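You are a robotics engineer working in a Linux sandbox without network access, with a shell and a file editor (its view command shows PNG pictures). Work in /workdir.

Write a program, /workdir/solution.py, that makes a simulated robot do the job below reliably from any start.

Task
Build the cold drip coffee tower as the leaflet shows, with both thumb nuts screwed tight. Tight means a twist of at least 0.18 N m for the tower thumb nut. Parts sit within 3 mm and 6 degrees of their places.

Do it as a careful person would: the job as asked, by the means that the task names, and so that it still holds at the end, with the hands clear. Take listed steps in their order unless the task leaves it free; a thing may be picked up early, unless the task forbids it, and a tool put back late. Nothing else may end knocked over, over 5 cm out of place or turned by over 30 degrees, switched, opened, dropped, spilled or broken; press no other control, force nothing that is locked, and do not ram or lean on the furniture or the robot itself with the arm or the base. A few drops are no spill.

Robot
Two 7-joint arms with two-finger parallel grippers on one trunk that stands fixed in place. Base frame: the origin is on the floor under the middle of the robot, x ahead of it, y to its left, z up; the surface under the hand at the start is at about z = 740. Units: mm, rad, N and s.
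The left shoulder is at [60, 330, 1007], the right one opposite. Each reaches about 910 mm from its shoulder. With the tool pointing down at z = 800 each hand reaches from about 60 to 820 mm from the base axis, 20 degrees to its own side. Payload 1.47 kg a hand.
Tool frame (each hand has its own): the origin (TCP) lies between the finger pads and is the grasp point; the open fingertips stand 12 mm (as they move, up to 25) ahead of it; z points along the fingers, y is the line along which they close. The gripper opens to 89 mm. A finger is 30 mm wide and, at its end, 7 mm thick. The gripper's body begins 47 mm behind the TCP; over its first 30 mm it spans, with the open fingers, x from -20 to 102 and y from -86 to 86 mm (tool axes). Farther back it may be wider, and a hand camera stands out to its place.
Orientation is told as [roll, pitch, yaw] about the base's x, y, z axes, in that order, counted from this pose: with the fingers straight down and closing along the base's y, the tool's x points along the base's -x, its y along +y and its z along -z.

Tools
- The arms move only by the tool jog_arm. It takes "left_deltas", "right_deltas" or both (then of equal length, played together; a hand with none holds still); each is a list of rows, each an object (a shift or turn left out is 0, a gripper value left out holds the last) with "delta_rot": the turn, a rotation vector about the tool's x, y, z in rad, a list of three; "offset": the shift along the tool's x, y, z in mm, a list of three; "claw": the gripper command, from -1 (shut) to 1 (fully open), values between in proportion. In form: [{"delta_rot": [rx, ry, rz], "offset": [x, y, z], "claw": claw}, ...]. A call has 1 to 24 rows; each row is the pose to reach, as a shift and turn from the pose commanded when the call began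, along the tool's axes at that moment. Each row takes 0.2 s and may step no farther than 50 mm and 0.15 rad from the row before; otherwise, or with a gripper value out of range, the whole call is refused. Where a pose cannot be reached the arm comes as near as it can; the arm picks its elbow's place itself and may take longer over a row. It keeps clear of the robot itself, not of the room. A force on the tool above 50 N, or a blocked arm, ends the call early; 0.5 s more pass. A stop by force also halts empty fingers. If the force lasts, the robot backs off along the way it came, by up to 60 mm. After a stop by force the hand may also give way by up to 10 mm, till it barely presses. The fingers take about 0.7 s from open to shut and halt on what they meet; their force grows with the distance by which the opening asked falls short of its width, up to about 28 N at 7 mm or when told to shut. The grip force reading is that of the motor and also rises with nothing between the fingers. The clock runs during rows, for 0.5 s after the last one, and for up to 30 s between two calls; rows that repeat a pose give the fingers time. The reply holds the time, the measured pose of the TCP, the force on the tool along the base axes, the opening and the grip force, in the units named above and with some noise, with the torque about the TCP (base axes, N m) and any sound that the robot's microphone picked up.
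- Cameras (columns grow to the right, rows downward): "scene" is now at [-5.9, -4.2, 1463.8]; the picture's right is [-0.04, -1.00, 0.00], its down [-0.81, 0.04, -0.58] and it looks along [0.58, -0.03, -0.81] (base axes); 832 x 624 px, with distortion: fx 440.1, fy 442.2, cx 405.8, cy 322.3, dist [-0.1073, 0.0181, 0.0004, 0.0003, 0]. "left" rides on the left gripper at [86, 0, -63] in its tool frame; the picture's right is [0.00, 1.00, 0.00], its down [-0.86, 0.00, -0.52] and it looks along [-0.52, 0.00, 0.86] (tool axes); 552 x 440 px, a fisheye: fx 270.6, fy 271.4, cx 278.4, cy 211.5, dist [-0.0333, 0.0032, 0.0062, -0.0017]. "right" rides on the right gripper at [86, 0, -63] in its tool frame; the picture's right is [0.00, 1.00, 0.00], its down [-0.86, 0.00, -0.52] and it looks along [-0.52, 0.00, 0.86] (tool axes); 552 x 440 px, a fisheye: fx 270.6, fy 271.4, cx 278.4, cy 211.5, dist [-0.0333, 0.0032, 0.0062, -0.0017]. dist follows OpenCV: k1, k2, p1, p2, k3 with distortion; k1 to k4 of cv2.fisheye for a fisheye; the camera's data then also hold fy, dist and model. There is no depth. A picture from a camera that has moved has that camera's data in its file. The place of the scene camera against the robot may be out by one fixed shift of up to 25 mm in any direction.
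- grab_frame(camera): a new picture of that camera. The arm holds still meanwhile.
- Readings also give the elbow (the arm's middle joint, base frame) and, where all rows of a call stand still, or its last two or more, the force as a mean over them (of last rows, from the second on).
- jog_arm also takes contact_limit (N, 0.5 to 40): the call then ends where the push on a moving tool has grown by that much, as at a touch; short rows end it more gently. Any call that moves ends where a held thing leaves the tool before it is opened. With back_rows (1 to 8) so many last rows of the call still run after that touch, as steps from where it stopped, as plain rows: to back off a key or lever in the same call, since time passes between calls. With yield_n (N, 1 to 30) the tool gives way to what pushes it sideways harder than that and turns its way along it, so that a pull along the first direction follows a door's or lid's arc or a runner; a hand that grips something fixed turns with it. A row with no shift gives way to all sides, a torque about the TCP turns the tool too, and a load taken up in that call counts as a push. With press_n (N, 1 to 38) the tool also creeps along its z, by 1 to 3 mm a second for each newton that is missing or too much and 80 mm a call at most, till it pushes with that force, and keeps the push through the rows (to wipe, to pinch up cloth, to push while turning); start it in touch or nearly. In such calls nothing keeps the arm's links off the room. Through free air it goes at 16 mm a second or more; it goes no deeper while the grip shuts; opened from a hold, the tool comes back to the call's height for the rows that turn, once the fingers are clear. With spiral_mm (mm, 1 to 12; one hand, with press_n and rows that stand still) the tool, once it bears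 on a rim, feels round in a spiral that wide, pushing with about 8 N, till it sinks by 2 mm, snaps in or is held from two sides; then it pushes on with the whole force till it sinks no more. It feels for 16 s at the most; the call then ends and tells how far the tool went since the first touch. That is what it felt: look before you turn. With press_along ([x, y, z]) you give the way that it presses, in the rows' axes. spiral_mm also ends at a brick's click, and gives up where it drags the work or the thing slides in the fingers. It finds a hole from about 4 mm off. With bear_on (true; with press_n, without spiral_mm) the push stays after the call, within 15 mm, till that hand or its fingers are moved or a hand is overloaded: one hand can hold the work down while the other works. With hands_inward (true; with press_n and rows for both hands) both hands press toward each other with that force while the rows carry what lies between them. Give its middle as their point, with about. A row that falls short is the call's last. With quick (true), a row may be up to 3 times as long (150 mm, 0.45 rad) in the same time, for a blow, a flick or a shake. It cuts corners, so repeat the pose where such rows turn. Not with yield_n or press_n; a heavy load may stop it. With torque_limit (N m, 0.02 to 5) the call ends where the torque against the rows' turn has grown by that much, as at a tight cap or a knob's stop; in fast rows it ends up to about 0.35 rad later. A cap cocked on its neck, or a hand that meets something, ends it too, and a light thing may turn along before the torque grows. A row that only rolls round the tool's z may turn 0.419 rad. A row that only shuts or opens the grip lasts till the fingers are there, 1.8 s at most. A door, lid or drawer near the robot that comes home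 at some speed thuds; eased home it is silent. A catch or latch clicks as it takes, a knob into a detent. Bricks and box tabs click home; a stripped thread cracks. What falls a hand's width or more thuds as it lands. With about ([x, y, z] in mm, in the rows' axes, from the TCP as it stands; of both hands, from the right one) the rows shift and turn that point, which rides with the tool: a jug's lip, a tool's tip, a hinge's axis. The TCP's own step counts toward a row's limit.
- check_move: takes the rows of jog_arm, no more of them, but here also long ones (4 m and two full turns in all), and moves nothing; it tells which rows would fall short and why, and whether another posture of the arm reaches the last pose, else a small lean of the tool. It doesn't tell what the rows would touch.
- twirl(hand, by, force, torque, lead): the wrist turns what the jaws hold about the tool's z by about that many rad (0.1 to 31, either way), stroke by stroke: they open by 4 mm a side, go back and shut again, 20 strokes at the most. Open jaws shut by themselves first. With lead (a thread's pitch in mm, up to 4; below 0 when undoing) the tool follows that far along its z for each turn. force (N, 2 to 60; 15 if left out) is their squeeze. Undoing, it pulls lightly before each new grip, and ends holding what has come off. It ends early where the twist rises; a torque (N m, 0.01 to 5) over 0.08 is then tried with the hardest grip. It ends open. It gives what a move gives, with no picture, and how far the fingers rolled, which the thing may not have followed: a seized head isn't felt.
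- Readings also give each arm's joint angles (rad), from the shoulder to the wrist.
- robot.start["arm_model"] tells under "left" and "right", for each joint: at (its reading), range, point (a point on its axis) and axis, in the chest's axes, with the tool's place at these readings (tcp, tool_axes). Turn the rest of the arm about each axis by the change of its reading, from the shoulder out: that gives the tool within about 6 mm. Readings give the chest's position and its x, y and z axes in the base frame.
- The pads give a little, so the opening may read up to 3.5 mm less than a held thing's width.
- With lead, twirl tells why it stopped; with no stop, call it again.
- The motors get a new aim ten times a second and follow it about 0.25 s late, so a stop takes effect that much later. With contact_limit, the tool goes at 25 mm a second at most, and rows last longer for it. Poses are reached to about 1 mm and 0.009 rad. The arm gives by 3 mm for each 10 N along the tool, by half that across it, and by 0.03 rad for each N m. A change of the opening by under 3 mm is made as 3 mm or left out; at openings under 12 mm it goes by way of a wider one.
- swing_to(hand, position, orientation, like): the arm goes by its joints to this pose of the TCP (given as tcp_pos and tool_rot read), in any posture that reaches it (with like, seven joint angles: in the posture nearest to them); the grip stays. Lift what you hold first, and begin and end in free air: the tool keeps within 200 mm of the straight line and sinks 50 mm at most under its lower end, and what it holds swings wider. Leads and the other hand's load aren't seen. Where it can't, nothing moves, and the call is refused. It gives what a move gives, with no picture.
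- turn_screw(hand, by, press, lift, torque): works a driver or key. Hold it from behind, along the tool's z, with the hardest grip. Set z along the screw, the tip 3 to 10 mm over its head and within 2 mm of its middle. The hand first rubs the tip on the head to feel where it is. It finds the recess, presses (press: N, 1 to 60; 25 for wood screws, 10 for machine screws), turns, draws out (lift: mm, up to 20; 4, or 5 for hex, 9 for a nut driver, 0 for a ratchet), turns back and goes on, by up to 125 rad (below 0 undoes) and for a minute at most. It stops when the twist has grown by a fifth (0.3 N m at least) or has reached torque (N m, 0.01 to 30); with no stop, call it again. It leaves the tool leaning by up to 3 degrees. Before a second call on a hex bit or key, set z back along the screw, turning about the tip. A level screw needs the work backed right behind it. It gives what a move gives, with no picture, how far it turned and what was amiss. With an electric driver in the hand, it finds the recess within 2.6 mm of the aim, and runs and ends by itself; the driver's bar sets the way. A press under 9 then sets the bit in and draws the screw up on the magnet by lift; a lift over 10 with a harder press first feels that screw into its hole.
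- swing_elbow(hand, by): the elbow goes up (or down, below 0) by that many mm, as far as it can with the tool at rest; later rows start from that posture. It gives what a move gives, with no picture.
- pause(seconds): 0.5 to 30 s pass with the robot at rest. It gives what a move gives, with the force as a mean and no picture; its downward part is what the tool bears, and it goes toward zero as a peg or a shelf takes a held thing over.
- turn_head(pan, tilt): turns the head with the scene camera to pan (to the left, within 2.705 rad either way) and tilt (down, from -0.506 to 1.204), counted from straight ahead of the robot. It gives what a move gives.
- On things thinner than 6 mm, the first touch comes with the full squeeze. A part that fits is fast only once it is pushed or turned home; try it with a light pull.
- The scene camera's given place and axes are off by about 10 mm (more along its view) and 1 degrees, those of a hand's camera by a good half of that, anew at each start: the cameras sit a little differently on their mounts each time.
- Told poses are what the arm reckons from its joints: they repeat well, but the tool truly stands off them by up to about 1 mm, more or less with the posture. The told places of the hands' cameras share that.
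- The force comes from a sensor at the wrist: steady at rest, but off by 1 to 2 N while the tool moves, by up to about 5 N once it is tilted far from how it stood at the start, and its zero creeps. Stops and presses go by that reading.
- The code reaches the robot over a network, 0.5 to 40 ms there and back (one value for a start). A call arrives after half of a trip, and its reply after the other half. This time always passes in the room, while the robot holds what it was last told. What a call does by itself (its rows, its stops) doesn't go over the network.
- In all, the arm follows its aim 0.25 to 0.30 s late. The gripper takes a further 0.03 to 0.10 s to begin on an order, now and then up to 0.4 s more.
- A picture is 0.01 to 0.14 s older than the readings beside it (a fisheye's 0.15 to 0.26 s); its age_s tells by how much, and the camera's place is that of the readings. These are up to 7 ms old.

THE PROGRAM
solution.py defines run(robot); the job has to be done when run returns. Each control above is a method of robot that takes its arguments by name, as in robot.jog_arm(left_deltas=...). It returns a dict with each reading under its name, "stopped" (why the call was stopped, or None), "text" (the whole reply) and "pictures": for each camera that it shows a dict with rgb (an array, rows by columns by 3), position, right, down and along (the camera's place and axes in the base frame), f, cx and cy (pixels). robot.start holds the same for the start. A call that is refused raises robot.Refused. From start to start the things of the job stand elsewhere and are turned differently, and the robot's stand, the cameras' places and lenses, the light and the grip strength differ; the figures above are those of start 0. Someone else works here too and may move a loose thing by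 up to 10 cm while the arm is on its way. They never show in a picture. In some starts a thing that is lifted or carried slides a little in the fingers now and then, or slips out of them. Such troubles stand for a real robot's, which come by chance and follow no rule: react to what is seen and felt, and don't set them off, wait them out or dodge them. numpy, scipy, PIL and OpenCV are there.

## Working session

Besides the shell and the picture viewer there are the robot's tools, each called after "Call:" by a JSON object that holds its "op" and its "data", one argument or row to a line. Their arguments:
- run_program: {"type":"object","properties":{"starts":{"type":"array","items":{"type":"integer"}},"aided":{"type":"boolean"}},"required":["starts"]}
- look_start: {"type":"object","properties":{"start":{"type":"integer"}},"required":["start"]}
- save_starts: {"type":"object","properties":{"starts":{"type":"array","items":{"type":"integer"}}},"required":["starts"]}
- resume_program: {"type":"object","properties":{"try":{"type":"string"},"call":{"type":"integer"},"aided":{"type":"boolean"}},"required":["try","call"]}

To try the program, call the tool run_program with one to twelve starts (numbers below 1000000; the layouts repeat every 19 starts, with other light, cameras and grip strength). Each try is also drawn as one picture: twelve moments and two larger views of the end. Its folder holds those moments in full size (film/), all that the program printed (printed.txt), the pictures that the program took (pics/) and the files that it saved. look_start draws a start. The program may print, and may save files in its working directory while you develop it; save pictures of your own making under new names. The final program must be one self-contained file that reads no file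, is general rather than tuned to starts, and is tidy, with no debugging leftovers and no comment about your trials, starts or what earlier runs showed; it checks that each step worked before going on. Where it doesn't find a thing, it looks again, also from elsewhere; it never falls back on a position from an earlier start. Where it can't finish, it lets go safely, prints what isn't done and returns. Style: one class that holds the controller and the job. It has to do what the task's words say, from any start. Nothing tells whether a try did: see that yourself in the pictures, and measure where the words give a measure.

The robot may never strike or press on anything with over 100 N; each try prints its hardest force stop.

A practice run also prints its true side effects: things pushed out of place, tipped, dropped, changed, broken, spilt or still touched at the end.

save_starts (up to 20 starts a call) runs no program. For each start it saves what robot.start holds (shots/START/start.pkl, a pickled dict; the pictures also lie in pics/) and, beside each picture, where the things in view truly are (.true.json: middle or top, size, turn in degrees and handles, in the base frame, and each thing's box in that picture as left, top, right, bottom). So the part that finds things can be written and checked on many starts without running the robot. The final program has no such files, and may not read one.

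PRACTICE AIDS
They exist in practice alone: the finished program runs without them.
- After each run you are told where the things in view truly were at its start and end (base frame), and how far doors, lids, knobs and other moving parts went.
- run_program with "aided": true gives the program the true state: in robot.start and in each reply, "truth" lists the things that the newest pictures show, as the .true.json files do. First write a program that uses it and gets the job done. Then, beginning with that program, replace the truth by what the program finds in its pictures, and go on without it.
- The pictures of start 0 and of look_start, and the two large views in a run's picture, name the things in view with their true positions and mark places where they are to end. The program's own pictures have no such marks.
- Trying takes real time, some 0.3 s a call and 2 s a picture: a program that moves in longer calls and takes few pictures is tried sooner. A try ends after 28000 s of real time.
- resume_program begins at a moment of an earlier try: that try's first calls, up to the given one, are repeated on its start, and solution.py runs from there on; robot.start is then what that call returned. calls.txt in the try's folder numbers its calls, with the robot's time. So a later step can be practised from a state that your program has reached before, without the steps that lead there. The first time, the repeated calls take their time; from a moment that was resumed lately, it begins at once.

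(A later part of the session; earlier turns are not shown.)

```bash
cd /workdir; cat src/40_arm.py
```

```text
    # ------------------------------------------------------------------ poses and joints

    @staticmethod
    def axes(poses):
        """Tool axes of poses. The camera looks toward yaw, and a positive tilt leans the fingers that way too."""
        return Rotation.from_euler("ZXY", np.asarray(poses)[..., [3, 5, 4]] * [1, 1, -1]).as_matrix() @ TOOL_DOWN

    def bearing(self, hand, points):
        offset = points[..., :2] - self.arms[hand].points[0, :2]
        return np.arctan2(offset[..., 1], offset[..., 0])

    def pose_of(self, hand, p, R):
        """Poses from places and axes, with the yaw counted so that turning between two of them avoids the wrist's stop."""
        yaw, roll, pitch = Rotation.from_matrix(R @ TOOL_DOWN).as_euler("ZXY").T
        yaw = self.bearing(hand, p) + (yaw - self.bearing(hand, p)) % (2 * np.pi)
        return np.concatenate([p, np.stack([yaw, -pitch, roll], -1)], -1)

    def pose(self, hand):
        """The measured pose of a hand."""
        R = Rotation.from_euler("xyz", self.reading[hand + "_tool_rot"]).as_matrix() @ TOOL_DOWN
        return self.pose_of(hand, np.array(self.reading[hand + "_tcp_pos"], float), R)

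    def sided(self, hand, pose):
        """A pose given for the left hand and above the table, for this hand."""
        x, y, z, yaw, tilt, roll = pose
        return np.array([x, y * SIDE[hand], self.table + z, np.pi + (yaw - np.pi) * SIDE[hand], tilt, roll])

    @staticmethod
    def raised(poses, by):
        return poses + np.multiply.outer(by, [0, 0, 1, 0, 0, 0])

    @staticmethod
    def between(path, step, angle):
        """Poses along straight lines through the poses of a path, without its first."""
        poses = []
        for a, b in zip(path, path[1:]):
            count = max(1, int(np.ceil(max(np.linalg.norm((b - a)[:3]) / step, np.linalg.norm((b - a)[3:]) / angle))))
            poses += [a + (b - a) * (i + 1) / count for i in range(count)]
        return np.array(poses)

    @staticmethod
    def arm_model(model, chest):
        axes = np.array(model["axis"], float)
        return Record(at=np.array(model["at"]), limits=np.array(model["range"]).T, points=np.add(model["point"], chest),
                      axes=axes / np.linalg.norm(axes, axis=1, keepdims=True), tcp=np.add(model["tcp"], chest),
                      R=Rotation.from_matrix(np.transpose(model["tool_axes"])).as_matrix())

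    def forward(self, hand, joints):
        """For rows of joint angles the tool's place and axes, and the places and axes of the joints."""
        arm, points, axes = self.arms[hand], [], []
        R, shift = np.tile(np.eye(3), (len(joints), 1, 1)), np.zeros((len(joints), 3))
        for point, axis, angles in zip(arm.points, arm.axes, (joints - arm.at).T):
            points.append(R @ point + shift)
            axes.append(R @ axis)
            R = R @ self.turn(np.outer(angles, axis))
            shift = points[-1] - R @ point
        return R @ arm.tcp + shift, R @ arm.R, np.stack(points, 1), np.stack(axes, 1)

    def inverse(self, hand, poses):
        """Joint angles for poses, with the elbow up, and whether they reach these poses."""
        arm, wanted = self.arms[hand], self.axes(poses)
        joints = np.tile([0, 0.3, 0, 1.7, 0, 1.1, 0], (len(poses), 1))
        joints[:, 0] = self.bearing(hand, poses) * arm.axes[0, 2]
        for i in range(32):
            p, R, points, axes = self.forward(hand, joints)
            error = np.c_[(poses[:, :3] - p) / 300, Rotation.from_matrix(wanted @ R.transpose(0, 2, 1)).as_rotvec()]
            jacobian = np.concatenate([np.cross(axes, p[:, None] - points) / 300, axes], 2)
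            drift = -joints * [0, 0, 0.5, 0, 0.1, 0, 0] * (i < 24)
            rest = error - (drift[:, None] @ jacobian)[:, 0]
            step = drift + (jacobian @ np.linalg.solve(jacobian.transpose(0, 2, 1) @ jacobian + 1e-3 * np.eye(6), rest[..., None]))[..., 0]
            joints += step * 0.4 / np.maximum(np.abs(step).max(1, keepdims=True), 0.4)
            joints[:, 6] = (joints[:, 6] + np.pi) % (2 * np.pi) - np.pi
            joints[:, :6] = np.clip(joints[:, :6], arm.limits[0, :6] + 0.08, arm.limits[1, :6] - 0.08)
        return joints, np.linalg.norm(error, axis=1) < 0.003

    def strain(self, hand, poses, bodies):
        """How awkward poses are for an arm; infinite where it can't take them or its links come near the bodies."""
        joints, reached = self.inverse(hand, poses)
        points = self.forward(hand, joints)[2]
        elbow, wrist, flange = points[:, 3], points[:, 5], poses[:, :3] - 200 * self.axes(poses)[:, :, 2]
        links = np.stack([elbow + (wrist - elbow) * share for share in (0.4, 0.6, 0.8, 1)] + [(wrist + flange) / 2], 1)
        stretch = np.linalg.norm(wrist - self.arms[hand].points[1], axis=1)
        fine = reached & (np.abs(joints[:, 6]) < 2.9) & (self.gap(links, bodies, 80.0).min(1) > 62) & (stretch < LONGEST_STRETCH)
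        strain = (np.maximum(np.abs(joints[:, 6]) - 1.5, 0) ** 2 / 2 + np.maximum(0.4 - np.abs(joints[:, 5]), 0) * 2
                  + np.abs(joints[:, 4]) * 0.3 + np.abs(joints[:, 2]) + np.maximum(stretch - LONGEST_STRETCH + 20, 0) / 25)
        return np.where(fine, strain, np.inf)

    # ------------------------------------------------------------------ room to move

    def gap(self, points, bodies, beyond):
        """Distance of points from the bodies, the table, the clutter and the walls that may stand beside the table."""
        gap = np.minimum(self.distance(points, bodies, beyond), points[..., 2] - self.table)
        if self.top is not None:
            for edge in self.top[np.abs(self.top[:, 1]) > 0.95]:
                gap = np.minimum(gap, 95 - points[..., :2] @ edge[:2] - edge[2])
        if self.clutter is not None:
            index = (points - CLUTTER_LOW - self.table * UP).reshape(-1, 3).T / CLUTTER_STEP
            gap = np.minimum(gap, ndimage.map_coordinates(self.clutter, index, order=1, mode="nearest").reshape(gap.shape) - 3)
        return gap

    def room(self, poses, opening, bodies, load=None):
        """For each pose the room to spare around the fingertips and the load, the fingers, and the rest of the hand."""
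        opening = round(opening)
        if opening not in self.skins:
            solids = self.gripper(opening)
            self.skins[opening] = np.vstack([self.skin(solids[:9], 9.0), self.skin(solids[9:], 6.0)])
        points = self.skins[opening]
        zone = np.digitize(self.fingertip(opening) - points[:, 2], [11, 48])
        if load is not None:
            carried = self.skin(load.thing.solids, 9.0) @ load.R.T + load.p
            points, zone = np.vstack([points, carried]), np.r_[zone, np.zeros(len(carried))]
        gap = self.gap(points @ self.axes(poses).transpose(0, 2, 1) + poses[:, None, :3], bodies, 20.0)
        return np.stack([gap[:, zone == i].min(1) - margin for i, margin in enumerate((1.2, 3.0, 4.0))], 1)

    def obstacles(self, hand, but=None):
        """The known things and the other hand, as it stands when parked."""
        park = self.sided(self.other(hand), PARK)
        parked = Record(solids=np.array([box(-70, 120, -95, 95, -420, 20)]), p=park[:3], R=self.axes(park))
        return self.others(but) + [parked]

    @staticmethod
    def other(hand):
        return "right" if hand == "left" else "left"

    def route(self, hand, start, end, opening, bodies, load=None):
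        """The lowest free way between two poses as the list of its corners, without the start; or None."""
        def lifted(pose, height, pull):
            bearing = self.bearing(hand, pose)
            return np.r_[pose[:2] - pull * np.array([np.cos(bearing), np.sin(bearing)]), max(height, pose[2]), pose[3:]]

        heights = [0] + [h for h in self.table + np.arange(130, 411, 35) if h > min(start[2], end[2])]
        for pulls, height in itertools.product(((0, 0), (0, 70), (70, 0), (70, 70), (150, 150)), heights):
            path = [start, lifted(start, height, pulls[0]), lifted(end, height, pulls[1]), end]
            across = np.vstack([path[1], self.between(path[1:3], 20, 0.14)])
            if (self.room(across, opening, bodies, load).min() > 12
                    and self.room(self.between(path[:2], 15, 1), opening, bodies, load).min() > -1
                    and self.room(self.between(path[2:], 15, 1), opening, bodies, load).min() > -1
                    and np.isfinite(self.strain(hand, self.between(path, 40, 0.3)[1:], bodies)).all()):
                return [b for a, b in zip(path, path[1:]) if np.abs(a - b).max() > 1e-6] or [end]
        return None

    # ------------------------------------------------------------------ moving

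    def rows(self, origin, poses):
        R = self.axes(origin)
        turns = Rotation.from_matrix(R.T @ self.axes(poses)).as_rotvec()
        return [{"offset": offset.tolist(), "delta_rot": turn.tolist()} for offset, turn in zip((poses[:, :3] - origin[:3]) @ R, turns)]

    def can_follow(self, hand, path):
        """Asks the robot whether the arm would get through the corners of a path from where it is."""
        start = self.pose(hand)
        try:
            reply = self.robot.check_move(**{hand + "_deltas": self.rows(start, self.between([start] + path, 1000, 1.0))})
        except self.robot.Refused:
            return False
        return "would fall short" not in reply["text"]

    def note(self, reply):
        """Takes a reply's readings over, and moves what is held along with the tool."""
        self.reading = reply
        if self.load is not None:
            pose = self.pose(self.load.hand)
            self.load.thing.p, self.load.thing.R = pose[:3] + self.axes(pose) @ self.load.p, self.axes(pose) @ self.load.R

    def width(self, hand):
        return self.reading[hand + "_grip_width"]

    def go(self, hand, path, step=40.0, touch=None):
        """Moves a hand through the corners of a path. With touch it stops at that force, and tells whether it did."""
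        origin, poses = self.pose(hand), []
        for leg in zip([origin] + path, path):
            leg = np.array(leg)
            leg[0, 3] += 2 * np.pi * np.trunc((leg[1, 3] - leg[0, 3]) / 6.1)
            poses += list(self.between(leg, step, 0.13)) + [leg[1]]
        for chunk in np.array_split(poses, -(-len(poses) // 24)):
            self.note(self.robot.jog_arm(**{hand + "_deltas": self.rows(origin, chunk)}, **({"contact_limit": touch} if touch else {})))
            if self.load is not None and not self.holds():
                raise Trouble(f"the {self.load.thing.kind} slipped out of the fingers")
            if self.reading["stopped"]:
                if touch:
                    return True
                raise Trouble(f"a move was stopped: {self.reading['stopped']}")
            origin, reached = chunk[-1], self.pose(hand)
            if np.linalg.norm((reached - origin)[:3]) > 10 or Rotation.from_matrix(self.axes(reached).T @ self.axes(origin)).magnitude() > 0.08:
                raise Trouble(f"the {hand} arm fell short of a pose")
        return False

    def lift(self, hand, by, step=25.0, touch=None):
        return self.go(hand, [self.raised(self.pose(hand), by)], step, touch)

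    def set_fingers(self, hand, opening):
        row = {"claw": min(2 * opening / FULLY_OPEN - 1, 1.0)}
        self.note(self.robot.jog_arm(**{hand + "_deltas": [row, row]}))

    def holds(self):
        """Whether the fingers still stand at the width of their load."""
        return -4.0 < self.width(self.load.hand) - 2 * SHAPES[self.load.thing.kind].band[0] < 2.5

    def way(self, hand, end):
        """The corners of a free way on which a hand can take its load to a pose."""
        path = self.route(hand, self.pose(hand), end, self.width(hand), self.obstacles(hand), self.load)
        if path is None:
            raise Trouble(f"there is no free way for the {hand} hand")
        return path

    def swing(self, hand, pose):
        """Takes an arm to a pose in free air by its joints, into the posture that the planning assumes."""
        angles = Rotation.from_matrix(self.axes(pose) @ TOOL_DOWN).as_euler("xyz")
        joints = self.inverse(hand, pose[None])[0][0]
        self.note(self.robot.swing_to(hand=hand, position=pose[:3].tolist(), orientation=angles.tolist(), like=joints.tolist()))

    def park(self, hand):
        park = self.sided(hand, PARK)
        if np.abs(self.pose(hand) - park).max() > 3:
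            self.go(hand, self.way(hand, park))
            self.swing(hand, park)

    def look(self, hand):
        view = self.view(hand, self.robot.grab_frame(camera=hand)["pictures"][hand], self.width(hand))
        view.carried = [self.copy(self.load.thing)] if self.load else []
        return view
```

```bash
cd /workdir; cat src/50_plan.py src/55_track.py
```

```text
    # ------------------------------------------------------------------ planning

    def grasps(self, kind):
        """Ways to hold a part: its place and axes in the tool frame, and how much worse than the best that way is."""
        radius, z0, z1 = SHAPES[kind].band
        tip, grasps = self.fingertip(2 * radius), []
        shifts = (0,) if SHAPES[kind].solids[0, 6] else (0, 15, -15, 30, -30, 50, -50, 70, -70)
        for tilt in np.radians((0, 12, -12, 24, -24, 35, -35, 45, -45, 55, -55)):
            R = self.axes([0, 0, 0, 0, tilt, 0]).T
            for across in (10, 4, -3, -6) if tilt else (0,):
                lowest = z0 + 2.2 + (15 - across) * abs(np.sin(tilt))
                heights = {max(lowest, z1 - depth) for depth in ((20, 38) if z1 - z0 > 14 else (14, 5))}
                for height, shift in itertools.product(heights, shifts):
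                    touching = min(z1 - height, (15 + across) / (abs(np.sin(tilt)) + 1e-6))
                    if touching > 2.5:
                        penalty = 4 * abs(tilt) + 0.5 * (tilt < 0) + 10 / touching + 0.03 * (abs(shift) + abs(across) + z1 - height)
                        p = np.array([across * np.sign(tilt), 0, tip]) - R @ [shift, 0, height]
                        grasps.append(Record(p=p, R=R, tilt=tilt, penalty=penalty))
        return sorted(grasps, key=lambda grasp: grasp.penalty)

    def spins(self, thing):
        """The turns about its own axis at which a thing can be taken."""
        if not thing.solids[0, 6]:
            return np.array([0, np.pi])
        if abs(thing.R[2, 2]) < 0.98:
            level = np.arctan2(thing.R[2, 1], thing.R[2, 0])
            return level + np.add.outer([0, np.pi], [0, -0.1, 0.1, -0.25, 0.25, -0.45, 0.45]).ravel()
        return np.arange(0, 2 * np.pi, np.pi / 16)

    def holding(self, hand, grasp, thing, spins):
        """Poses of the tool that hold a thing with this grasp, at each of the spins."""
        R = thing.R @ self.turn(np.outer(spins, UP)) @ grasp.R.T
        return self.pose_of(hand, thing.p - R @ grasp.p, R)

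    def rate(self, hand, poses, rise, checks):
        """What it costs to come down that far onto poses; infinite where the arm or the hand has no room.

        checks: pairs of an opening and the bodies that the hand has to clear with it.
        """
        wrists = poses[:, :3] - 270 * self.axes(poses)[:, :, 2]
        fine = np.linalg.norm(wrists - self.arms[hand].points[1], axis=1) < LONGEST_STRETCH + 110
        cost, spare = np.zeros(len(poses)), np.full((len(poses), 3), np.inf)
        for i, (height, (opening, bodies)) in enumerate(itertools.product(np.arange(0, rise, 13.0), checks)):
            if fine.any():
                spare[fine] = np.minimum(spare[fine], self.room(self.raised(poses[fine], height), opening, bodies))
                fine &= spare.min(1) > 0
            if fine.any() and i == 0:
                cost[fine] = self.strain(hand, np.vstack([poses[fine], self.raised(poses[fine], rise)]), bodies).reshape(2, -1).max(0)
                fine &= np.isfinite(cost)
        return np.where(fine, cost + 0.12 * np.maximum(8 - spare, 0).sum(1), np.inf)

    def stances(self, part):
        """A part's pose, and the same turned end over end if it then fits as well."""
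        ways = [self.copy(part)] + [self.flipped(part)] * (part.kind in REVERSIBLE)
        return [stance for stance in ways if stance.R[2, 2] > -0.5]

    def plan(self, parts, seat):
        """The best way to take one of the parts to a seat with one grasp, or None."""
        width, queue, order = 2 * SHAPES[seat.kind].band[0], [], itertools.count()
        rise = seat.entry - seat.p[2] + GAP

        def expand(hand, grasp):
            bodies = self.obstacles(hand, parts[0] if len(parts) == 1 else None)
            places = self.holding(hand, grasp, seat, self.spins(seat))
            placing = self.rate(hand, places, rise, [(width, bodies), (width + RELEASE, bodies + [seat])])
            for part in parts if np.isfinite(placing).any() else ():
                bodies, spins = self.obstacles(hand, part), self.spins(part)
                for stance, (extra, opening) in itertools.product(self.stances(part), ((0, width + 18), (1, width + 9))):
                    picks = self.holding(hand, grasp, stance, spins)
                    picking = self.rate(hand, picks, HOVER, [(width, bodies), (opening, bodies + [part])])
                    cost = (picking + 0.3 * np.abs(picks[:, 5]))[:, None] + placing + 0.1 * np.abs(picks[:, 3, None] - places[:, 3])
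                    for _ in range(3):
                        i, j = np.unravel_index(cost.argmin(), cost.shape)
                        if np.isfinite(cost[i, j]):
                            heapq.heappush(queue, (grasp.penalty + extra + cost[i, j] - (part.p[2] > self.table + 5), next(order), Record(
                                hand=hand, grasp=grasp, part=part, stance=stance, spin=spins[i], opening=opening,
                                pick=picks[i], place=places[j], rise=rise)))
                        cost[(np.abs(picks[:, 3, None] - picks[i, 3]) < 0.5) & (np.abs(places[:, 3] - places[j, 3]) < 0.5)] = np.inf

        for grasp, hand in itertools.product(self.grasps(seat.kind), SIDE):
            if not (seat.kind == "nut" and seat.holder and grasp.tilt):
                heapq.heappush(queue, (grasp.penalty + 1.5, next(order), (hand, grasp)))
        tests = 0
        while queue and tests < 25:
            entry = heapq.heappop(queue)[2]
            if isinstance(entry, tuple):
                expand(*entry)
            elif self.workable(entry):
                return entry
            else:
                tests += 1
        return None

    def workable(self, plan):
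        """Whether there are free ways to a plan's part and on to its seat, and the arm gets along them."""
        hand, hover = plan.hand, self.raised(plan.pick, HOVER)
        load = Record(thing=plan.part, p=plan.grasp.p, R=plan.grasp.R)
        there = self.route(hand, self.pose(hand), hover, self.width(hand), self.obstacles(hand))
        on = there and self.route(hand, hover, self.raised(plan.place, plan.rise), 2 * SHAPES[plan.part.kind].band[0],
                                  self.obstacles(hand, plan.part), load)
        return bool(on) and self.can_follow(hand, there + [plan.pick, hover] + on + [plan.place])

    def seat(self, kind, foot, along):
        """A part's place in the tower, with the thing that takes it and the height at which it enters."""
        base = self.tower[0]
        holder = base if kind in ON_RODS else [thing for thing in self.tower if thing.kind not in ("post", "nut")][-1]
        seat = self.thing(kind, holder.p + holder.R @ [along, 0, 0], base.R)
        seat.p[2] = self.table + foot + THREAD_LENGTH * (kind == "nut")
        seat.holder, seat.foot, seat.along = holder, foot, along
        seat.entry = self.table + ROD_TOP if kind in ON_RODS else seat.p[2] + SHAPES[kind].plug
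        return seat

    def free_spots(self, part, keep_off=()):
        """Places on the table at which a part can be set down, roomy ones near it and near the middle first."""
        is_round = part.solids[0, 6]
        bodies = self.others(part) + list(keep_off)
        tower = Record(solids=np.array([box(-120, 120, -75, 75, 0, 50)]), p=self.tower[0].p, R=self.tower[0].R)
        grid = np.array(list(itertools.product(range(280, 661, 20), range(-560, 561, 20), [0] if is_round else np.arange(6) * np.pi / 6)))
        reach = np.multiply.outer([0] if is_round else [-65, -30, 0, 30, 65], np.c_[np.cos(grid[:, 2]), np.sin(grid[:, 2])])
        points = np.pad(grid[:, :2] + reach, ((0, 0), (0, 0), (0, 1)), constant_values=self.table + 8)
        room = self.distance(points, bodies + [tower], 110.0).min(0) - SHAPES[part.kind].band[0]
        room = np.minimum(room, 2 * self.gap(points + 60 * UP, [], 60.0).min(0) - 50)
        room[~self.over_table(points.reshape(-1, 3), 60).reshape(points.shape[:2]).all(0)] = 0
        cost = 0.3 * np.linalg.norm(grid[:, :2] - [440, 0.4 * part.p[1]], axis=1) - 3 * np.minimum(room, 55)
        cost[room < 22] = np.inf
        for _ in range(12):
            x, y, yaw = best = grid[cost.argmin()]
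            if np.isfinite(cost.min()):
                spot = self.thing(part.kind, [x, y, self.table], self.turn(UP * yaw))
                spot.holder, spot.entry = None, self.table + HOVER - GAP
                yield spot
            cost[np.linalg.norm((grid - best) * [1, 1, 100], axis=1) < 70] = np.inf

    def riders(self, plate):
        """The loose things that stand on a plate."""
        return [thing for thing in self.others(plate, *self.tower) if self.lowest(thing) > self.table + 4 and self.parting(thing, [plate]) < 4]

    def plan_rake(self, plate):
        """The hand and the ends of the longest free stroke that draws a far plate toward the robot by its far side, or None."""
        hand = min(SIDE, key=lambda hand: np.linalg.norm(plate.p - self.arms[hand].points[0]))
        outward = (plate.p - self.arms[hand].points[0]) * [1, 1, 0]
        away, bodies = plate.R[:, 1] * np.sign(plate.R[:, 1] @ outward), self.obstacles(hand, plate)
        askew, tilts = np.array(list(itertools.product(np.linspace(-1, 1, 9), (0.25, -0.25, 0.4, -0.4, 0.6, -0.6)))).T
        R = self.axes(np.c_[np.zeros((len(tilts), 3)), np.arctan2(away[1], away[0]) + askew + np.pi * (tilts < 0), tilts, 0 * tilts])
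        corner = np.r_[(plate.p + away * (SHAPES["plate"].band[0] + 17))[:2], self.table + 3]
        starts = self.pose_of(hand, corner - R[:, :, 0] * 15 * np.sign(tilts)[:, None] - R[:, :, 2] * self.fingertip(0), R)
        cost = np.abs(askew) + self.rate(hand, starts, HOVER, [(0, bodies + [plate])])
        plan, stroke = None, np.r_[away, 0, 0, 0]
        for length in range(10, 91, 10) if away @ outward > 450 else ():
            cost += self.rate(hand, starts - (length + 10) * stroke, HOVER, [(0, bodies)]) / 9
            if not np.isfinite(cost.min()) or self.parting(self.thing("plate", plate.p - length * away, plate.R), bodies) < 10:
                break
            plan = Record(hand=hand, start=starts[cost.argmin()], end=starts[cost.argmin()] - (length + 10) * stroke)
        return plan

    def shifted(self, things, place, yaw):
        """Copies of things, moved along with the base to that place and yaw."""
        base = self.tower[0]
        turn = self.turn(UP * yaw) @ base.R.T
        return [self.thing(thing.kind, turn @ (thing.p - base.p) + np.r_[place[:2], base.p[2]], turn @ thing.R) for thing in things]

    def in_reach(self, base, margin=0.0):
        """Whether an upright tool gets onto both rods of a base, as it has to for the nuts."""
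        rods = base.p + np.outer([-ROD_X, ROD_X], base.R[:, 0])
        reach = np.min([np.linalg.norm(rods[:, :2] - arm.points[0, :2], axis=1) for arm in self.arms.values()], 0)
        return reach.max() < NUT_REACH - margin

    def pulls(self):
        """Ways to bring the base within reach by one of its rods, short and unhindered ones first.

        The base may keep its yaw or swing in behind the rod like a trailer, so both need room.
        """
        base, pulls = self.tower[0], []
        yaw, outline = self.yaw(base), self.skin(base.solids[:1], 10.0)
        for along, angle in itertools.product((-ROD_X, ROD_X), np.radians(np.arange(-90, 91, 15))):
            direction, swept = self.turn(UP * (yaw + angle))[:, 0] * np.sign(along), []
            for length in range(20, 301, 20):
                for turn in (0, angle - 2 * np.arctan(np.tan(angle / 2) * np.exp(-length / TRAIL))):
                    place = base.p + along * base.R[:, 0] + length * direction - along * self.turn(UP * (yaw + turn))[:, 0]
                    swept += self.shifted([base], place, yaw + turn)
                if all(self.in_reach(end, 12.0) for end in swept[-2:]):
                    points = np.vstack([outline @ body.R.T + body.p for body in swept])
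                    blockers = [thing for thing in self.loose() if self.distance(points, [thing], 15.0).min() < 8]
                    if (self.over_table(points, 10).all() and self.gap(points + 25 * UP, [], 20.0).min() > 8
                            and all(SHAPES[thing.kind].band for thing in blockers)):
                        cost = length + 100 * abs(turn) + sum(250 + 200 * (thing.kind in ("nozzle", "plate")) for thing in blockers)
                        pulls.append(Record(cost=cost, along=along, shift=length * direction, swept=swept, blockers=blockers))
                    break
        return sorted(pulls, key=lambda pull: pull.cost)

    def plan_pull(self, pull):
        """The hand and the pose with which to take the rod for a pull, or None."""
        rod, options = self.seat("post", SLAB, pull.along), []
        rise, spins = rod.entry - rod.p[2] - 20, self.spins(rod)
        for hand, grasp in itertools.product(SIDE, [grasp for grasp in self.grasps("post") if grasp.tilt > 0.55][:6]):
            poses = self.holding(hand, grasp, rod, spins)
            others = [body for body in self.obstacles(hand) if all(body is not thing for thing in self.tower + pull.blockers)]
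            cost = grasp.penalty + self.rate(hand, poses, rise, [(38, others + self.tower)])
            for end in pull.swept[-2:]:
                cost += self.rate(hand, poses + np.r_[pull.shift, 0, 0, 0], rise, [(38, others + self.shifted(self.tower, end.p, self.yaw(end)))]) / 2
            for share in np.linspace(0, 1, len(pull.swept) // 2 + 1):
                cost[self.room(poses + np.r_[share * pull.shift, 0, 0, 0], 38, others).min(1) < 0] = np.inf
            options.append(Record(cost=cost.min(), hand=hand, pose=poses[cost.argmin()], rise=rise))
        best = min(options, key=lambda option: option.cost)
        return best if np.isfinite(best.cost) else None

    # ------------------------------------------------------------------ keeping track

    def sweep(self, hand, shift):
        """Pictures of the table from those survey poses that a hand gets to."""
        views = []
        for pose in SURVEY:
            for extra in (0, 45):
                end = self.raised(self.sided(hand, np.add(pose, shift)), extra)
                path = self.route(hand, self.pose(hand), end, self.width(hand), self.obstacles(hand))
                if path:
                    self.go(hand, path)
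                    views.append(self.look(hand))
                    break
        self.park(hand)
        return views

    def survey(self, seat=None):
        """Looks over the table, from new places each time, until it is known where every part is."""
        views = []
        for shift in SURVEY_SHIFTS:
            for hand in SIDE:
                new = self.sweep(hand, shift)
                if not self.mount[hand].any():
                    self.calibrate(hand, new)
                views += new
            if self.tower:
                self.find_tower(views)
            for thing in self.loose():
                if self.measure(thing, views, 2.0, (3, 2)) < 0.85 * thing.score - 0.05:
                    self.things.remove(thing)
            known = list(self.things)
            self.find(views)
            if seat and sum(thing.kind == seat.kind for thing in known) < SHAPES[seat.kind].count:
                seat = self.unless_filled(seat, views, [thing for thing in self.loose(seat.kind) if thing not in known])
            self.tower = self.tower or self.known("base")
            error = np.median([self.lowest(thing) - self.table for thing in self.loose() + self.tower[:1]] or [0])
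            self.table += error * (abs(error) > 4 and self.clutter is None)
            for thing in self.loose() + self.tower[:1]:
                self.settle(thing)
            if self.tower and not any(self.missing(kind) for kind, _, _ in STEPS):
                break
        if not self.tower:
            raise Trouble("the base was not found")
        if self.clutter is None:
            self.map_clutter(views)

    def unless_filled(self, seat, views, finds):
        """Gives a seat back, unless its lost part is more likely in it than where the finds have it; then that is recorded."""
        seat = self.seat(seat.kind, seat.foot, seat.along)
        scores = [thing.score * (np.linalg.norm(thing.p - seat.p) > 12) for thing in finds] + [0] * self.missing(seat.kind)
        if self.sits(seat, views) < max(min(scores), SEATED):
            return seat
        if not self.missing(seat.kind):
            self.things.remove(finds[np.argmin(scores)])
        self.record(seat)
        return None

    def settle(self, thing):
        """Rids a measured pose of small errors, by laying the thing flat on what bears it."""
        middle, axis = self.middle(thing), thing.R[:, 2]
        if abs(axis[2]) < 0.05 and thing.kind != "nozzle":
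            axis = axis * [1, 1, 0]
        elif np.hypot(*axis[:2]) < (0.03 if self.parting(thing, self.others(thing)) < 3 else 0.14):
            axis = axis * UP
        thing.R = self.least_turn(thing.R[:, 2], axis) @ thing.R
        thing.p += middle - self.middle(thing)
        floor = self.floor(self.middle(thing)[None], thing)[0] if thing.solids[0, 6] else self.table
        if abs(self.lowest(thing) - floor) < 4:
            thing.p[2] += floor - self.lowest(thing)

    def fit_tower(self, views, shift):
        """Fits the tower as a whole to the views, keeping its heights. Gives its edges' support."""
        others, heights = self.loose(), [thing.p[2] for thing in self.tower]
        self.fit(self.tower, views, [1e-4, 1e-4, 0.01 * shift, shift, shift, 0.3], (6, 4, 3, 2), others)
        for thing, height in zip(self.tower, heights):
            thing.p[2] = height
        return self.support(self.tower, views, others)[0]

    def find_tower(self, views):
        """Follows the tower to where the views show it."""
        base = self.tower[0]
        if self.fit_tower(self.best_views(base, views, 7), 3.0) > 0.36:
            return
        guesses = self.flat_guesses("base", views) + [self.thing("base", base.p, base.R)]
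        self.things.remove(base)
        best = max(guesses, key=lambda guess: self.measure(guess, views, 4.0, (4, 3, 2)))
        self.things.append(base)
        turn = (self.yaw(best) - self.yaw(base) + np.pi / 2) % np.pi - np.pi / 2
        for thing, moved in zip(self.tower, self.shifted(self.tower, best.p, self.yaw(base) + turn)):
            thing.p, thing.R = moved.p, moved.R
        self.fit_tower(self.best_views(base, views, 7), 3.0)

    def confirm(self, part, view):
        """Measures a part from close by."""
        if self.measure(part, [view], 4.0, (8, 5, 3, 2)) < 0.27:
            raise Trouble(f"the {part.kind} is no longer where it was")
        self.settle(part)

    def check_around(self, part, view):
        """Makes sure that the things near a part, as far as the view shows them, have not been moved."""
        for thing in self.loose():
            if np.linalg.norm(thing.p - part.p) < 260 and thing not in self.doubted:
                others, trial = self.others(thing), self.copy(thing)
                self.fit([trial], [view], [1e-4, 1e-4, 0.01, 1.5, 1.5, 0.5], (4, 3, 2), others)
                score, count = self.support([trial], [view], others)
                if score < 0.25 and count > 0.5 * len(self.outline(thing, view.eye, 4.0)[0]):
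                    self.doubted.append(thing)
                    raise Trouble(f"the {thing.kind} is no longer where it was")

    def gauge(self, view):
        """Measures how the load sits in the fingers, where it may have slid or turned."""
        load, pose = self.load, self.pose(self.load.hand)
        tool, part, others, view.carried = self.axes(pose), load.thing, self.tower, []
        shifts = np.mgrid[-14:15, :1, -14:15].reshape(3, -1).T @ tool.T
        slid = []
        for angle in np.linspace(-0.4, 0.4, 17):
            turn, grip = self.turn(tool[:, 1] * angle), pose[:3] + 15 * tool[:, 2]
            trial = self.thing(part.kind, turn @ (part.p - grip) + grip, turn @ part.R)
            scores = self.edge_scores(trial, shifts, [view])
            trial.p, trial.score = trial.p + shifts[scores.argmax()], scores.max()
            slid.append(trial)
        kept, slid = self.copy(part), max(slid, key=lambda trial: trial.score)
        self.fit([kept], [view], [0.004, 0.004, 0.004, 1.0, 0.5, 0.7], (4, 3, 2, 1.5), others, tool)
        self.fit([slid], [view], [0.004, 0.04, 0.004, 1.0, 0.5, 1.0], (4, 3, 2, 1.5), others, tool)
        kept.score, slid.score = self.support([kept], [view], others)[0], self.support([slid], [view], others)[0]
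        change = np.linalg.norm(self.middle(slid) - self.middle(kept)) + 40 * np.linalg.norm(slid.R[:, 2] - kept.R[:, 2])
        best = slid if slid.score - kept.score > (0.1 if kept.score < 0.3 else 0.08 + 0.02 * change) else kept
        if best.score < 0.25:
            raise Trouble(f"the {part.kind} does not sit in the fingers as it should")
        part.p, part.R, view.carried = best.p, best.R, [best]
        load.p, load.R = tool.T @ (part.p - pose[:3]), tool.T @ part.R

    def sight(self, seat, views):
        """Measures where a seat is, on the tower as a whole and then on the thing that takes the part."""
        if self.fit_tower(views, 3.0) < 0.25:
            raise Trouble("the tower is no longer where it was")
        holder, height = seat.holder, seat.holder.p[2]
        self.fit([holder], views, [1e-4, 1e-4, 1e-4 if holder.solids[0, 6] else 0.01, 0.8, 0.8, 0.3], (3, 2, 1.5), self.others(holder))
        holder.p[2] = height
        seat.p[:2], seat.R = (holder.p + seat.along * holder.R[:, 0])[:2], self.tower[0].R

    def sits(self, seat, views):
        """How well the views support a part at its final place in a seat."""
        home = np.r_[seat.p[:2], self.table + seat.foot]
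        part = self.thing(seat.kind, home, seat.R)
        views = self.best_views(part, views, 7)
        self.fit([part], views, [0.02, 0.02, 0.01, 1.5, 1.5, 1.5], (5, 3, 2), self.tower)
        return self.support([part], views, self.tower)[0] * (np.linalg.norm(part.p - home) < 3.0 and part.R[2, 2] > np.cos(0.1))

    def record(self, seat):
        """Enters the part of a seat as built in."""
        seat = self.seat(seat.kind, seat.foot, seat.along)
        part = self.thing(seat.kind, np.r_[seat.p[:2], self.table + seat.foot], seat.R)
        self.things.append(part)
        self.tower.append(part)
```

```bash
cd /workdir; cat src/60_job.py src/99_tail.py exp.py
```

```text
    # ------------------------------------------------------------------ handling parts

    def pick(self, plan):
        hand, part = plan.hand, plan.part
        self.go(hand, self.way(hand, self.raised(plan.pick, HOVER)))
        self.set_fingers(hand, plan.opening)
        part.p, part.R = plan.stance.p, plan.stance.R
        view = self.look(hand)
        self.confirm(part, view)
        self.check_around(part, view)
        pose = self.holding(hand, plan.grasp, part, [plan.spin])[0]
        self.go(hand, [self.raised(pose, HOVER - 5)])
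        if self.go(hand, [pose], 4.0, touch=6.0):
            raise Trouble(f"the fingers met something on the way to the {part.kind}")
        self.set_fingers(hand, 0)
        short = (pose - self.pose(hand))[:3] @ self.axes(pose) * [1, 0, 1]
        self.load = Record(hand=hand, thing=part, R=plan.grasp.R, p=plan.grasp.p + short)
        if not self.holds():
            raise Trouble(f"the fingers missed the {part.kind}")
        self.lift(hand, HOVER, 14.0)

    def over(self, seat, foot):
        """The pose of the tool that holds its load upright over a seat, with the foot at that height."""
        hand, part = self.load.hand, self.load.thing
        twist = 0 if part.solids[0, 6] else (self.yaw(seat) - self.yaw(part) + np.pi / 2) % np.pi - np.pi / 2
        R = self.turn(UP * twist) @ self.least_turn(part.R[:, 2], UP) @ self.axes(self.pose(hand))
        return self.pose_of(hand, np.r_[seat.p[:2], foot] - R @ self.load.p, R)

    def sink(self, foot, step):
        """Lowers the load until its foot is at that height or it meets something. Tells whether it met something."""
        depth = self.load.thing.p[2] - foot
        count = int(np.ceil(depth / step / 22))
        return any(self.lift(self.load.hand, -depth / count, step, TOUCH * (1 + (step > 2))) for _ in range(count))

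    def side_looks(self, hand):
        """Pictures from either side of where the hand is, as far as it has room, to see past its load."""
        here, views = self.pose(hand), []
        bodies = self.obstacles(hand)
        for side in (-1, 1):
            there = here + np.r_[side * 45 * self.axes(here)[:2, 1], 0, 0, 0, 0]
            if (self.room(self.between([here, there], 15, 1), self.width(hand), bodies, self.load).min() > 8
                    and np.isfinite(self.strain(hand, there[None], bodies)[0])):
                self.go(hand, [there], 30.0)
                views.append(self.look(hand))
                if self.load.thing.solids[0, 6]:
                    break
        self.go(hand, [here], 30.0)
        return views

    def aim_at(self, seat):
        """Brings the load just over a seat, looking and correcting until little is left to correct."""
        hand = self.load.hand
        views = self.side_looks(hand) if seat.kind in ON_RODS else []
        for _ in range(4):
            views.append(self.look(hand))
            self.gauge(views[-1])
            self.sight(seat, views)
            here, pose = self.pose(hand), self.over(seat, seat.entry + 7)
            bodies = self.obstacles(hand)
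            if self.room(self.raised(pose, np.linspace(0, seat.p[2] - seat.entry - 7, 8)), self.width(hand), bodies).min() < -2:
                raise Trouble(f"the {seat.kind} has slid too far to be set in")
            if self.go(hand, [np.r_[pose[:2], max(here[2], pose[2]), pose[3:]], pose], 5.0, touch=8.0):
                raise Trouble(f"the {seat.kind} met something over its seat")
            if np.linalg.norm((pose - here)[:3]) < 2:
                return

    def work_in(self, seat):
        """Lowers the load into its seat, feeling around for the way on where it catches. Tells whether it got home."""
        hand, part, home = self.load.hand, self.load.thing, seat.p[2]
        deepest, misses = np.inf, 0
        while misses < len(PECKS):
            if home + 14 < part.p[2] < seat.entry - 14 and not misses:
                self.sink(home + 7, 4.0)
            elif not self.sink(max(home - 6, part.p[2] - 21), 1.0) and part.p[2] < home - 4:
                raise Trouble(f"nothing bears the {part.kind} in its seat")
            inside = part.p[2] < seat.entry - 3
            if inside and part.p[2] < home + (3.0 if misses > 1 else 1.8):
                return True
            if part.p[2] < deepest - 1.5:
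                deepest, misses, aim = part.p[2], 0, self.raised(self.pose(hand), 3.0)
            else:
                twist = 0 if part.solids[0, 6] else 0.012 * (0, 1, -1)[misses % 3]
                self.go(hand, [np.r_[self.pose(hand)[:2], aim[2:]], aim + np.r_[PECKS[misses], 0, twist, 0, 0] * (0.5 if inside else 1)], 5.0)
                misses += 1
        return False

    def insert(self, plan, seat):
        """Takes the load to its seat in the tower and lowers it all the way in."""
        hand, part = plan.hand, plan.part
        path = self.way(hand, self.raised(plan.place, plan.rise))
        if len(path) > 1 and np.allclose(path[-2][:2], path[-1][:2]):
            path.pop()
        self.go(hand, path, 30.0)
        for _ in range(2):
            self.aim_at(seat)
            if self.work_in(seat):
                return
            self.lift(hand, seat.entry + GAP - part.p[2], 5.0)
        raise Trouble(f"the {part.kind} does not go into its seat")

    def let_go(self):
        load, self.load = self.load, None
        self.set_fingers(load.hand, 2 * SHAPES[load.thing.kind].band[0] + RELEASE)

    def draw_back(self, hand, rise):
        """Raises the open hand off a part. Gives a picture taken on the way."""
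        self.lift(hand, min(rise, 35.0), 8.0)
        view = self.look(hand)
        if rise > 35:
            self.lift(hand, rise - 35)
        return view

    def tighten(self, plan):
        """Runs the nut down its thread, with the tool set upright on it, until the twist has twice risen to the torque."""
        hand, tight = plan.hand, 0
        start = np.r_[self.middle(plan.part)[:2], plan.place[2], self.pose(hand)[3], 0, 0]
        self.go(hand, [start], 5.0)
        for _ in range(10):
            left = self.pose(hand)[2] - start[2] + THREAD_LENGTH
            by, lead = (min(2 * np.pi * left / THREAD_PITCH, 31.0), THREAD_PITCH) if left > 1.5 else (20.0, 0)
            self.note(self.robot.twirl(hand=hand, by=by, force=15, torque=NUT_TORQUE, lead=lead))
            tight = tight + 1 if "torque asked for" in (self.reading["stopped"] or "") else 0
            if tight == 2:
                return True
        return False

    def set_down(self, spots):
        """Stands the load on the table at the first of these spots that it can be taken to."""
        hand, part = self.load.hand, self.load.thing
        width, bodies = self.width(hand), self.obstacles(hand)
        for spot in spots:
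            places = self.holding(hand, self.load, spot, self.spins(spot))
            cost = self.rate(hand, self.raised(places, 1.0), HOVER, [(width, bodies), (width + RELEASE, bodies + [spot])])
            above = self.raised(places[(cost + 0.1 * np.abs(places[:, 3] - self.pose(hand)[3])).argmin()], HOVER)
            path = np.isfinite(cost.min()) and self.route(hand, self.pose(hand), above, width, bodies, self.load)
            if path:
                self.go(hand, path, 30.0)
                self.gauge(self.look(hand))
                self.go(hand, [self.over(spot, self.table + HOVER - 5)])
                if self.sink(self.table + 7, 4.0) or not self.sink(self.table - 6, 1.0):
                    self.lift(hand, HOVER)
                    continue
                self.let_go()
                view = self.draw_back(hand, HOVER)
                part.p[2], part.R = self.table, spot.R
                self.confirm(part, view)
                self.park(hand)
                return
        raise Trouble(f"there is no place to set the {part.kind} down")

    def relocate(self, part, seat=None, keep_off=()):
        """Moves a part to a free spot; with a seat, to one from which it can be taken there. Tells whether it did."""
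        for rider in self.riders(part) if part.kind == "plate" else ():
            if not self.relocate(rider, keep_off=keep_off):
                return False
        for spot in self.free_spots(part, keep_off):
            pose, plan = (part.p, part.R), self.plan([part], spot)
            part.p, part.R = spot.p, spot.R
            fine = plan and (seat is None or self.plan([part], seat))
            part.p, part.R = pose
            if fine:
                self.pick(plan)
                self.set_down([spot])
                return True
        return False

    def rake(self, plate):
        """Draws a plate that lies too far off to be gripped nearer, with the shut fingers behind it. Tells whether it did."""
        plan = self.plan_rake(plate)
        if plan:
            self.go(plan.hand, self.way(plan.hand, self.raised(plan.start, HOVER)))
            self.set_fingers(plan.hand, 0)
            self.confirm(plate, self.look(plan.hand))
            self.go(plan.hand, [self.raised(plan.start, HOVER - 5)])
            if not self.go(plan.hand, [plan.start], 4.0, touch=6.0):
                self.go(plan.hand, [plan.end], 4.0, touch=10.0)
            self.lift(plan.hand, HOVER, 10.0)
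            self.things.remove(plate)
            self.park(plan.hand)
            self.survey()
        return bool(plan)

    def make_way(self, seat):
        """Moves one thing so that a part for the seat can be taken there: what stands on it, itself or a neighbour."""
        parts = self.loose(seat.kind)
        for part in parts:
            if part.kind == "plate" and self.riders(part) and self.relocate(self.riders(part)[0]):
                return
        if any(self.relocate(part, seat) for part in parts) or any(self.rake(part) for part in parts if part.kind == "plate"):
            return
        nearby = [(self.distance(self.middle(thing)[None], parts, 200.0)[0], i, thing) for i, thing in enumerate(self.loose())
                  if SHAPES[thing.kind].band and thing not in parts]
        if not any(self.relocate(thing) for gap, _, thing in sorted(nearby)[:3] if gap < 110):
            raise Trouble(f"no {seat.kind} can be taken to its seat")

    def drag_base(self):
        """Pulls the base toward the robot by one of its rods, after clearing its way."""
        for pull in self.pulls()[:12]:
            plan = self.plan_pull(pull)
            if plan and all(self.relocate(thing, keep_off=pull.swept) for thing in pull.blockers):
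                break
        else:
            raise Trouble("the base can't be brought within reach")
        hand, base = plan.hand, self.tower[0]
        self.go(hand, self.way(hand, self.raised(plan.pose, plan.rise)))
        self.set_fingers(hand, 38)
        rod = self.seat("post", SLAB, pull.along)
        before = rod.p.copy()
        self.sight(rod, [self.look(hand)])
        pose = plan.pose + np.r_[rod.p - before, 0, 0, 0]
        if self.go(hand, [self.raised(pose, plan.rise), pose], 5.0, touch=6.0):
            raise Trouble("the fingers met something on the way down the rod")
        self.set_fingers(hand, 0)
        self.go(hand, [pose + np.r_[pull.shift, 0, 0, 0]], 5.0, touch=25.0)
        self.set_fingers(hand, 38)
        end = pull.swept[-1]
        for thing, moved in zip(self.tower, self.shifted(self.tower, end.p, self.yaw(end))):
            thing.p, thing.R = moved.p, moved.R
        self.lift(hand, plan.rise, 12.0)
        self.park(hand)
        self.survey()

    # ------------------------------------------------------------------ the job

    def install(self, kind, foot, along):
        """Carries out one step of the leaflet."""
        for _ in range(4):
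            if not self.in_reach(self.tower[0]) and not any(thing.kind in ON_RODS for thing in self.tower):
                self.drag_base()
        seat = self.seat(kind, foot, along)
        if not self.loose(kind):
            raise Trouble(f"no {kind} was found")
        for _ in range(6):
            plan = self.plan([part for part in self.loose(kind) if kind != "plate" or not self.riders(part)], seat)
            if plan:
                break
            self.make_way(seat)
        else:
            raise Trouble(f"no {kind} can be taken to its seat")
        self.pick(plan)
        self.insert(plan, seat)
        self.let_go()
        self.things.remove(plan.part)
        if kind == "nut":
            self.tight += self.tighten(plan)
        if self.sits(seat, [self.draw_back(plan.hand, plan.rise + THREAD_LENGTH)]) < SEATED:
            raise Trouble(f"the {kind} does not sit as it should")
        self.record(seat)
        self.park(plan.hand)

    def clear_hands(self):
        """Sets down what is held and parks both hands."""
        if self.load is not None:
            hand, part = self.load.hand, self.load.thing
            if self.holds():
                if self.distance(np.r_[part.p[:2], self.table][None], self.tower[:1])[0] < 40:
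                    self.lift(hand, max(self.table + ROD_TOP + GAP - part.p[2], 5.0), 10.0)
                self.set_down(self.free_spots(part))
            else:
                self.let_go()
                self.things.remove(part)
        for hand in SIDE:
            if self.route(hand, self.pose(hand), self.sided(hand, PARK), self.width(hand), self.obstacles(hand)) is None:
                self.lift(hand, max(self.table + 300 - self.pose(hand)[2], 20.0), 10.0)
            self.park(hand)

    def unfold(self):
        """Takes both arms from where they start to where they park."""
        for hand in SIDE:
            self.lift(hand, self.table + PARK[2] - self.pose(hand)[2])
        for hand in SIDE:
            self.swing(hand, self.sided(hand, PARK))

    def build(self):
        """Works through the leaflet. After each setback it frees its hands and looks over the table again."""
        steps = [(kind, foot, along) for kind, foot, places in STEPS for along in places]
        setbacks, sure = np.zeros(len(steps) + 1, int), bool(self.tower)
        while len(self.tower) <= len(steps) and setbacks.max() < 6:
            step = max(len(self.tower) - 1, 0)
            try:
                if sure:
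                    self.install(*steps[step])
                else:
                    self.clear_hands()
                    self.survey(self.tower and self.seat(*steps[step]))
                    sure = True
            except (Trouble, self.robot.Refused) as trouble:
                print(f"Setback: {trouble}")
                setbacks[step] += 1
                sure = False
        try:
            self.clear_hands()
        except (Trouble, self.robot.Refused) as trouble:
            print(f"The hands could not be parked: {trouble}")
        left = [f"{kind} not built in" for kind, _, _ in steps[max(len(self.tower) - 1, 0):]]
        left += ["nut not tight"] * (sum(thing.kind == "nut" for thing in self.tower) - self.tight)
        print("Not done: " + ", ".join(left) if left else "The tower is built and both nuts are tight.")


def run(robot):
    tower = ColdDripTower(robot)
    tower.unfold()
    tower.build()

# ======================= development only =======================
import os, pickle, sys, time, traceback
FAST, DROPS = True, 3
import resource
class Enough(BaseException): pass
class Counter:
    def __init__(s, robot, n): s._r, s.n, s.start, s.Refused = robot, n, robot.start, robot.Refused
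    def __getattr__(s, name):
        f = getattr(s._r, name)
        def call(**kw):
            s.n += 1
            if name == 'jog_arm' and s.__dict__.get('drop') is not None:
                for row in [v for k, v in kw.items() if k.endswith('_deltas')][0]:
                    s.drop[0] -= 1
                    if s.drop[0] == 0: row['claw'] = min(2 * (s.drop[1] + 8) / 89 - 1, 1); LOG.write('!! FORCED DROP\n')
                    if s.drop[0] == -2: row['claw'] = -1.0
                if s.drop[0] <= -2: s.drop = None
            r = f(**kw); s.last = r
            for t in r.get('truth', []) if name == 'grab_frame' else (): s.__dict__.setdefault('seen', {})[t['name'], tuple(np.round(np.array(t['centre']) / 8))] = t
            if name == 'check_move': LOG.write(f"   #{s.n} check {r['text'][:150]!r}\n")
            elif name != 'grab_frame':
                h = kw.get('hand') or [k for k in kw if k.endswith('_deltas')][0][:-7]
                LOG.write(f"   #{s.n} {name} {h[0]} t{r['t']:.0f} {r[h+'_tcp_pos']} {r[h+'_tool_rot']} F{r[h+'_contact_force']} w{r[h+'_grip_width']} {kw.get('contact_limit','')} {(r['stopped'] or '')[:60]}"+(f" q{r[h+'_joint angles']}" if name=='swing_to' or not kw.get('contact_limit') else '')+"\n")
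            else: s.pics = s.__dict__.get('pics', 0) + 1; LOG.write(f"   #{s.n} pic {kw['camera']} no.{s.pics}\n")
            LOG.flush()
            return r
        return call
def log(*a): LOG.write(' '.join(map(str, a)) + '\n'); LOG.flush()
def plain(x):
    if isinstance(x, Record): return {'__rec__': {k: plain(v) for k, v in vars(x).items()}}
    return x
STATE = ('mount', 'table', 'top', 'clutter', 'features', 'tight')
def dump(T):
    return dict({k: getattr(T, k) for k in STATE}, arms={h: vars(a) for h, a in T.arms.items()}, things=[vars(t) for t in T.things], tower=[T.things.index(t) for t in T.tower])
def restore(T, d):
    for k in STATE: setattr(T, k, d.get(k, 0))
    T.arms = {h: Record(**a) for h, a in d['arms'].items()}; T.things = [Record(**t) for t in d['things']]; T.tower = [T.things[i] for i in d['tower']]
def short(t): return f"{t.kind}{np.round(t.p,1)}t{np.degrees(np.arccos(np.clip(t.R[2,2],-1,1))):.1f}"
class Dev(ColdDripTower):
    def install(s, kind, foot, along):
        log(f"== {kind} {foot} {along} call {s.robot.n} real {time.time()-T0:.0f}"); print(kind[:3], end=' ')
        s.save(); super().install(kind, foot, along)
    def save(s):
        d = dump(s)
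        if os.path.exists('clutter.pkl'): d['clutter'] = None
        else: pickle.dump(s.clutter.astype(np.float32) if s.clutter is not None else None, open('clutter.pkl', 'wb')); d['clutter'] = None
        pickle.dump(d, open(f'state_{s.robot.n}.pkl', 'wb'))
    def lift(s, hand, by, step=25.0, touch=None):
        if s.load is not None and by == HOVER and step == 14.0:
            s.picks = getattr(s, 'picks', 0) + 1
            if s.picks in s.drill: s.robot.drop = [s.drill[s.picks], s.width(hand)]
        return super().lift(hand, by, step, touch)
    def aim_at(s, seat):
        if s.robot.__dict__.get('drop') and s.robot.drop[0] > 0: s.robot.drop = None
        super().aim_at(seat)
    def survey(s, *a):
        log('== survey', s.robot.n); s.robot.seen = {}
        if s.tower: s.save()
        super().survey(*a)
        log('truth', ' '.join(f"{t['name'].split()[-1]}{t['centre']}t{t['tilt']}" for t in s.robot.seen.values() if t['tilt'] > 1 or t['foot_top_z'][0] > 745 or t['foot_top_z'][0] < 700))
        log('found', ' '.join(f"{short(t)}s{getattr(t,'score',0):.2f}" for t in s.things), 'missing', [k for k in SHAPES if s.missing(k)], s.table)
    def pick(s, p):
        s.before = None
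        log(f"pick {p.hand} {short(p.part)} tilt {np.degrees(p.grasp.tilt):.0f} grasp {p.grasp.p.round(1)} open {p.opening} pick {p.pick.round(2)} place {p.place.round(2)}"); super().pick(p)
    def support(s, things, views, others=()):
        r = super().support(things, views, others); who = sys._getframe(1).f_code.co_name
        if who == 'measure': who = sys._getframe(2).f_code.co_name
        if who in ('confirm', 'gauge', 'fit_tower', 'sits', 'moved_near'): log(f"  {who} {short(things[0])} s{r[0]:.2f} n{r[1]}")
        return r
    def look(s, hand):
        v = super().look(hand)
        if s.tower: pickle.dump(dict(things=[vars(t).copy() for t in s.things], mount=s.mount, opening=v.opening, tower=[s.things.index(t) for t in s.tower]), open(f'look_{s.robot.pics}.pkl', 'wb'))
        return v
    def gauge(s, view):
        a = s.load.p.copy(); super().gauge(view); log(f"  load {s.load.p.round(1)} change {(s.load.p-a).round(1)}")
    def sight(s, seat, views):
        super().sight(seat, views); log(f"  seat {seat.p.round(1)} yaw {s.yaw(seat):.3f}")
    def sink(s, foot, step):
        r = super().sink(foot, step); log(f"  sink to {foot:.1f} -> {s.load.thing.p.round(1)} {r}"); return r
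    def tighten(s, plan):
        return True if FAST else super().tighten(plan)
    def sits(s, seat, views):
        if FAST and seat.kind == 'nut': seat = Record(**dict(vars(seat), foot=seat.foot + 7))
        r = super().sits(seat, views); return r
    def clear_hands(s):
        log('== clear', s.robot.n); super().clear_hands()
def run(robot):
    global LOG, T0, print
    LOG, T0 = open('log.txt', 'w'), time.time(); np.set_printoptions(suppress=True, linewidth=200)
    import builtins
    said = []
    def print(*a, **k):
        builtins.print(*a, **k); k or log('!!', *a); k or said.append(a)
        if not k and (said[-2:] == [a, a] and 'slipped' not in a[0] or time.time() - T0 > 3000): raise Enough()
    rng = np.random.default_rng(int(abs(robot.start['left_tcp_pos'][0] * 1000 + robot.start['right_tcp_pos'][1] * 10)))
    Dev.drill = {int(i): int(rng.integers(3, 24)) for i in rng.choice(np.arange(1, 17 + DROPS), DROPS, replace=False)}
    try:
        if 'arm_model' in robot.start and robot.start['t'] == 0: T = Dev(Counter(robot, 0)); T.unfold(); T.build()
        else:
            d, n = open('/workdir/resume.txt').read().split(); st = pickle.load(open(f'/workdir/runs/{d}/state_{n}.pkl', 'rb'))
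            st['clutter'] = pickle.load(open(f'/workdir/runs/{d}/clutter.pkl', 'rb'))
            robot.start = dict(pickle.load(open('/workdir/shots/0/start.pkl', 'rb')), **robot.start)
            T = Dev(Counter(robot, int(n))); restore(T, st); T.build()
    except Enough: pass
    except Exception:
        log(traceback.format_exc()); raise
    log('real', round(time.time() - T0), 'cpu', round(time.process_time()), 'rss', resource.getrusage(resource.RUSAGE_SELF).ru_maxrss // 1024, 'began', round(T0) % 100000)
```

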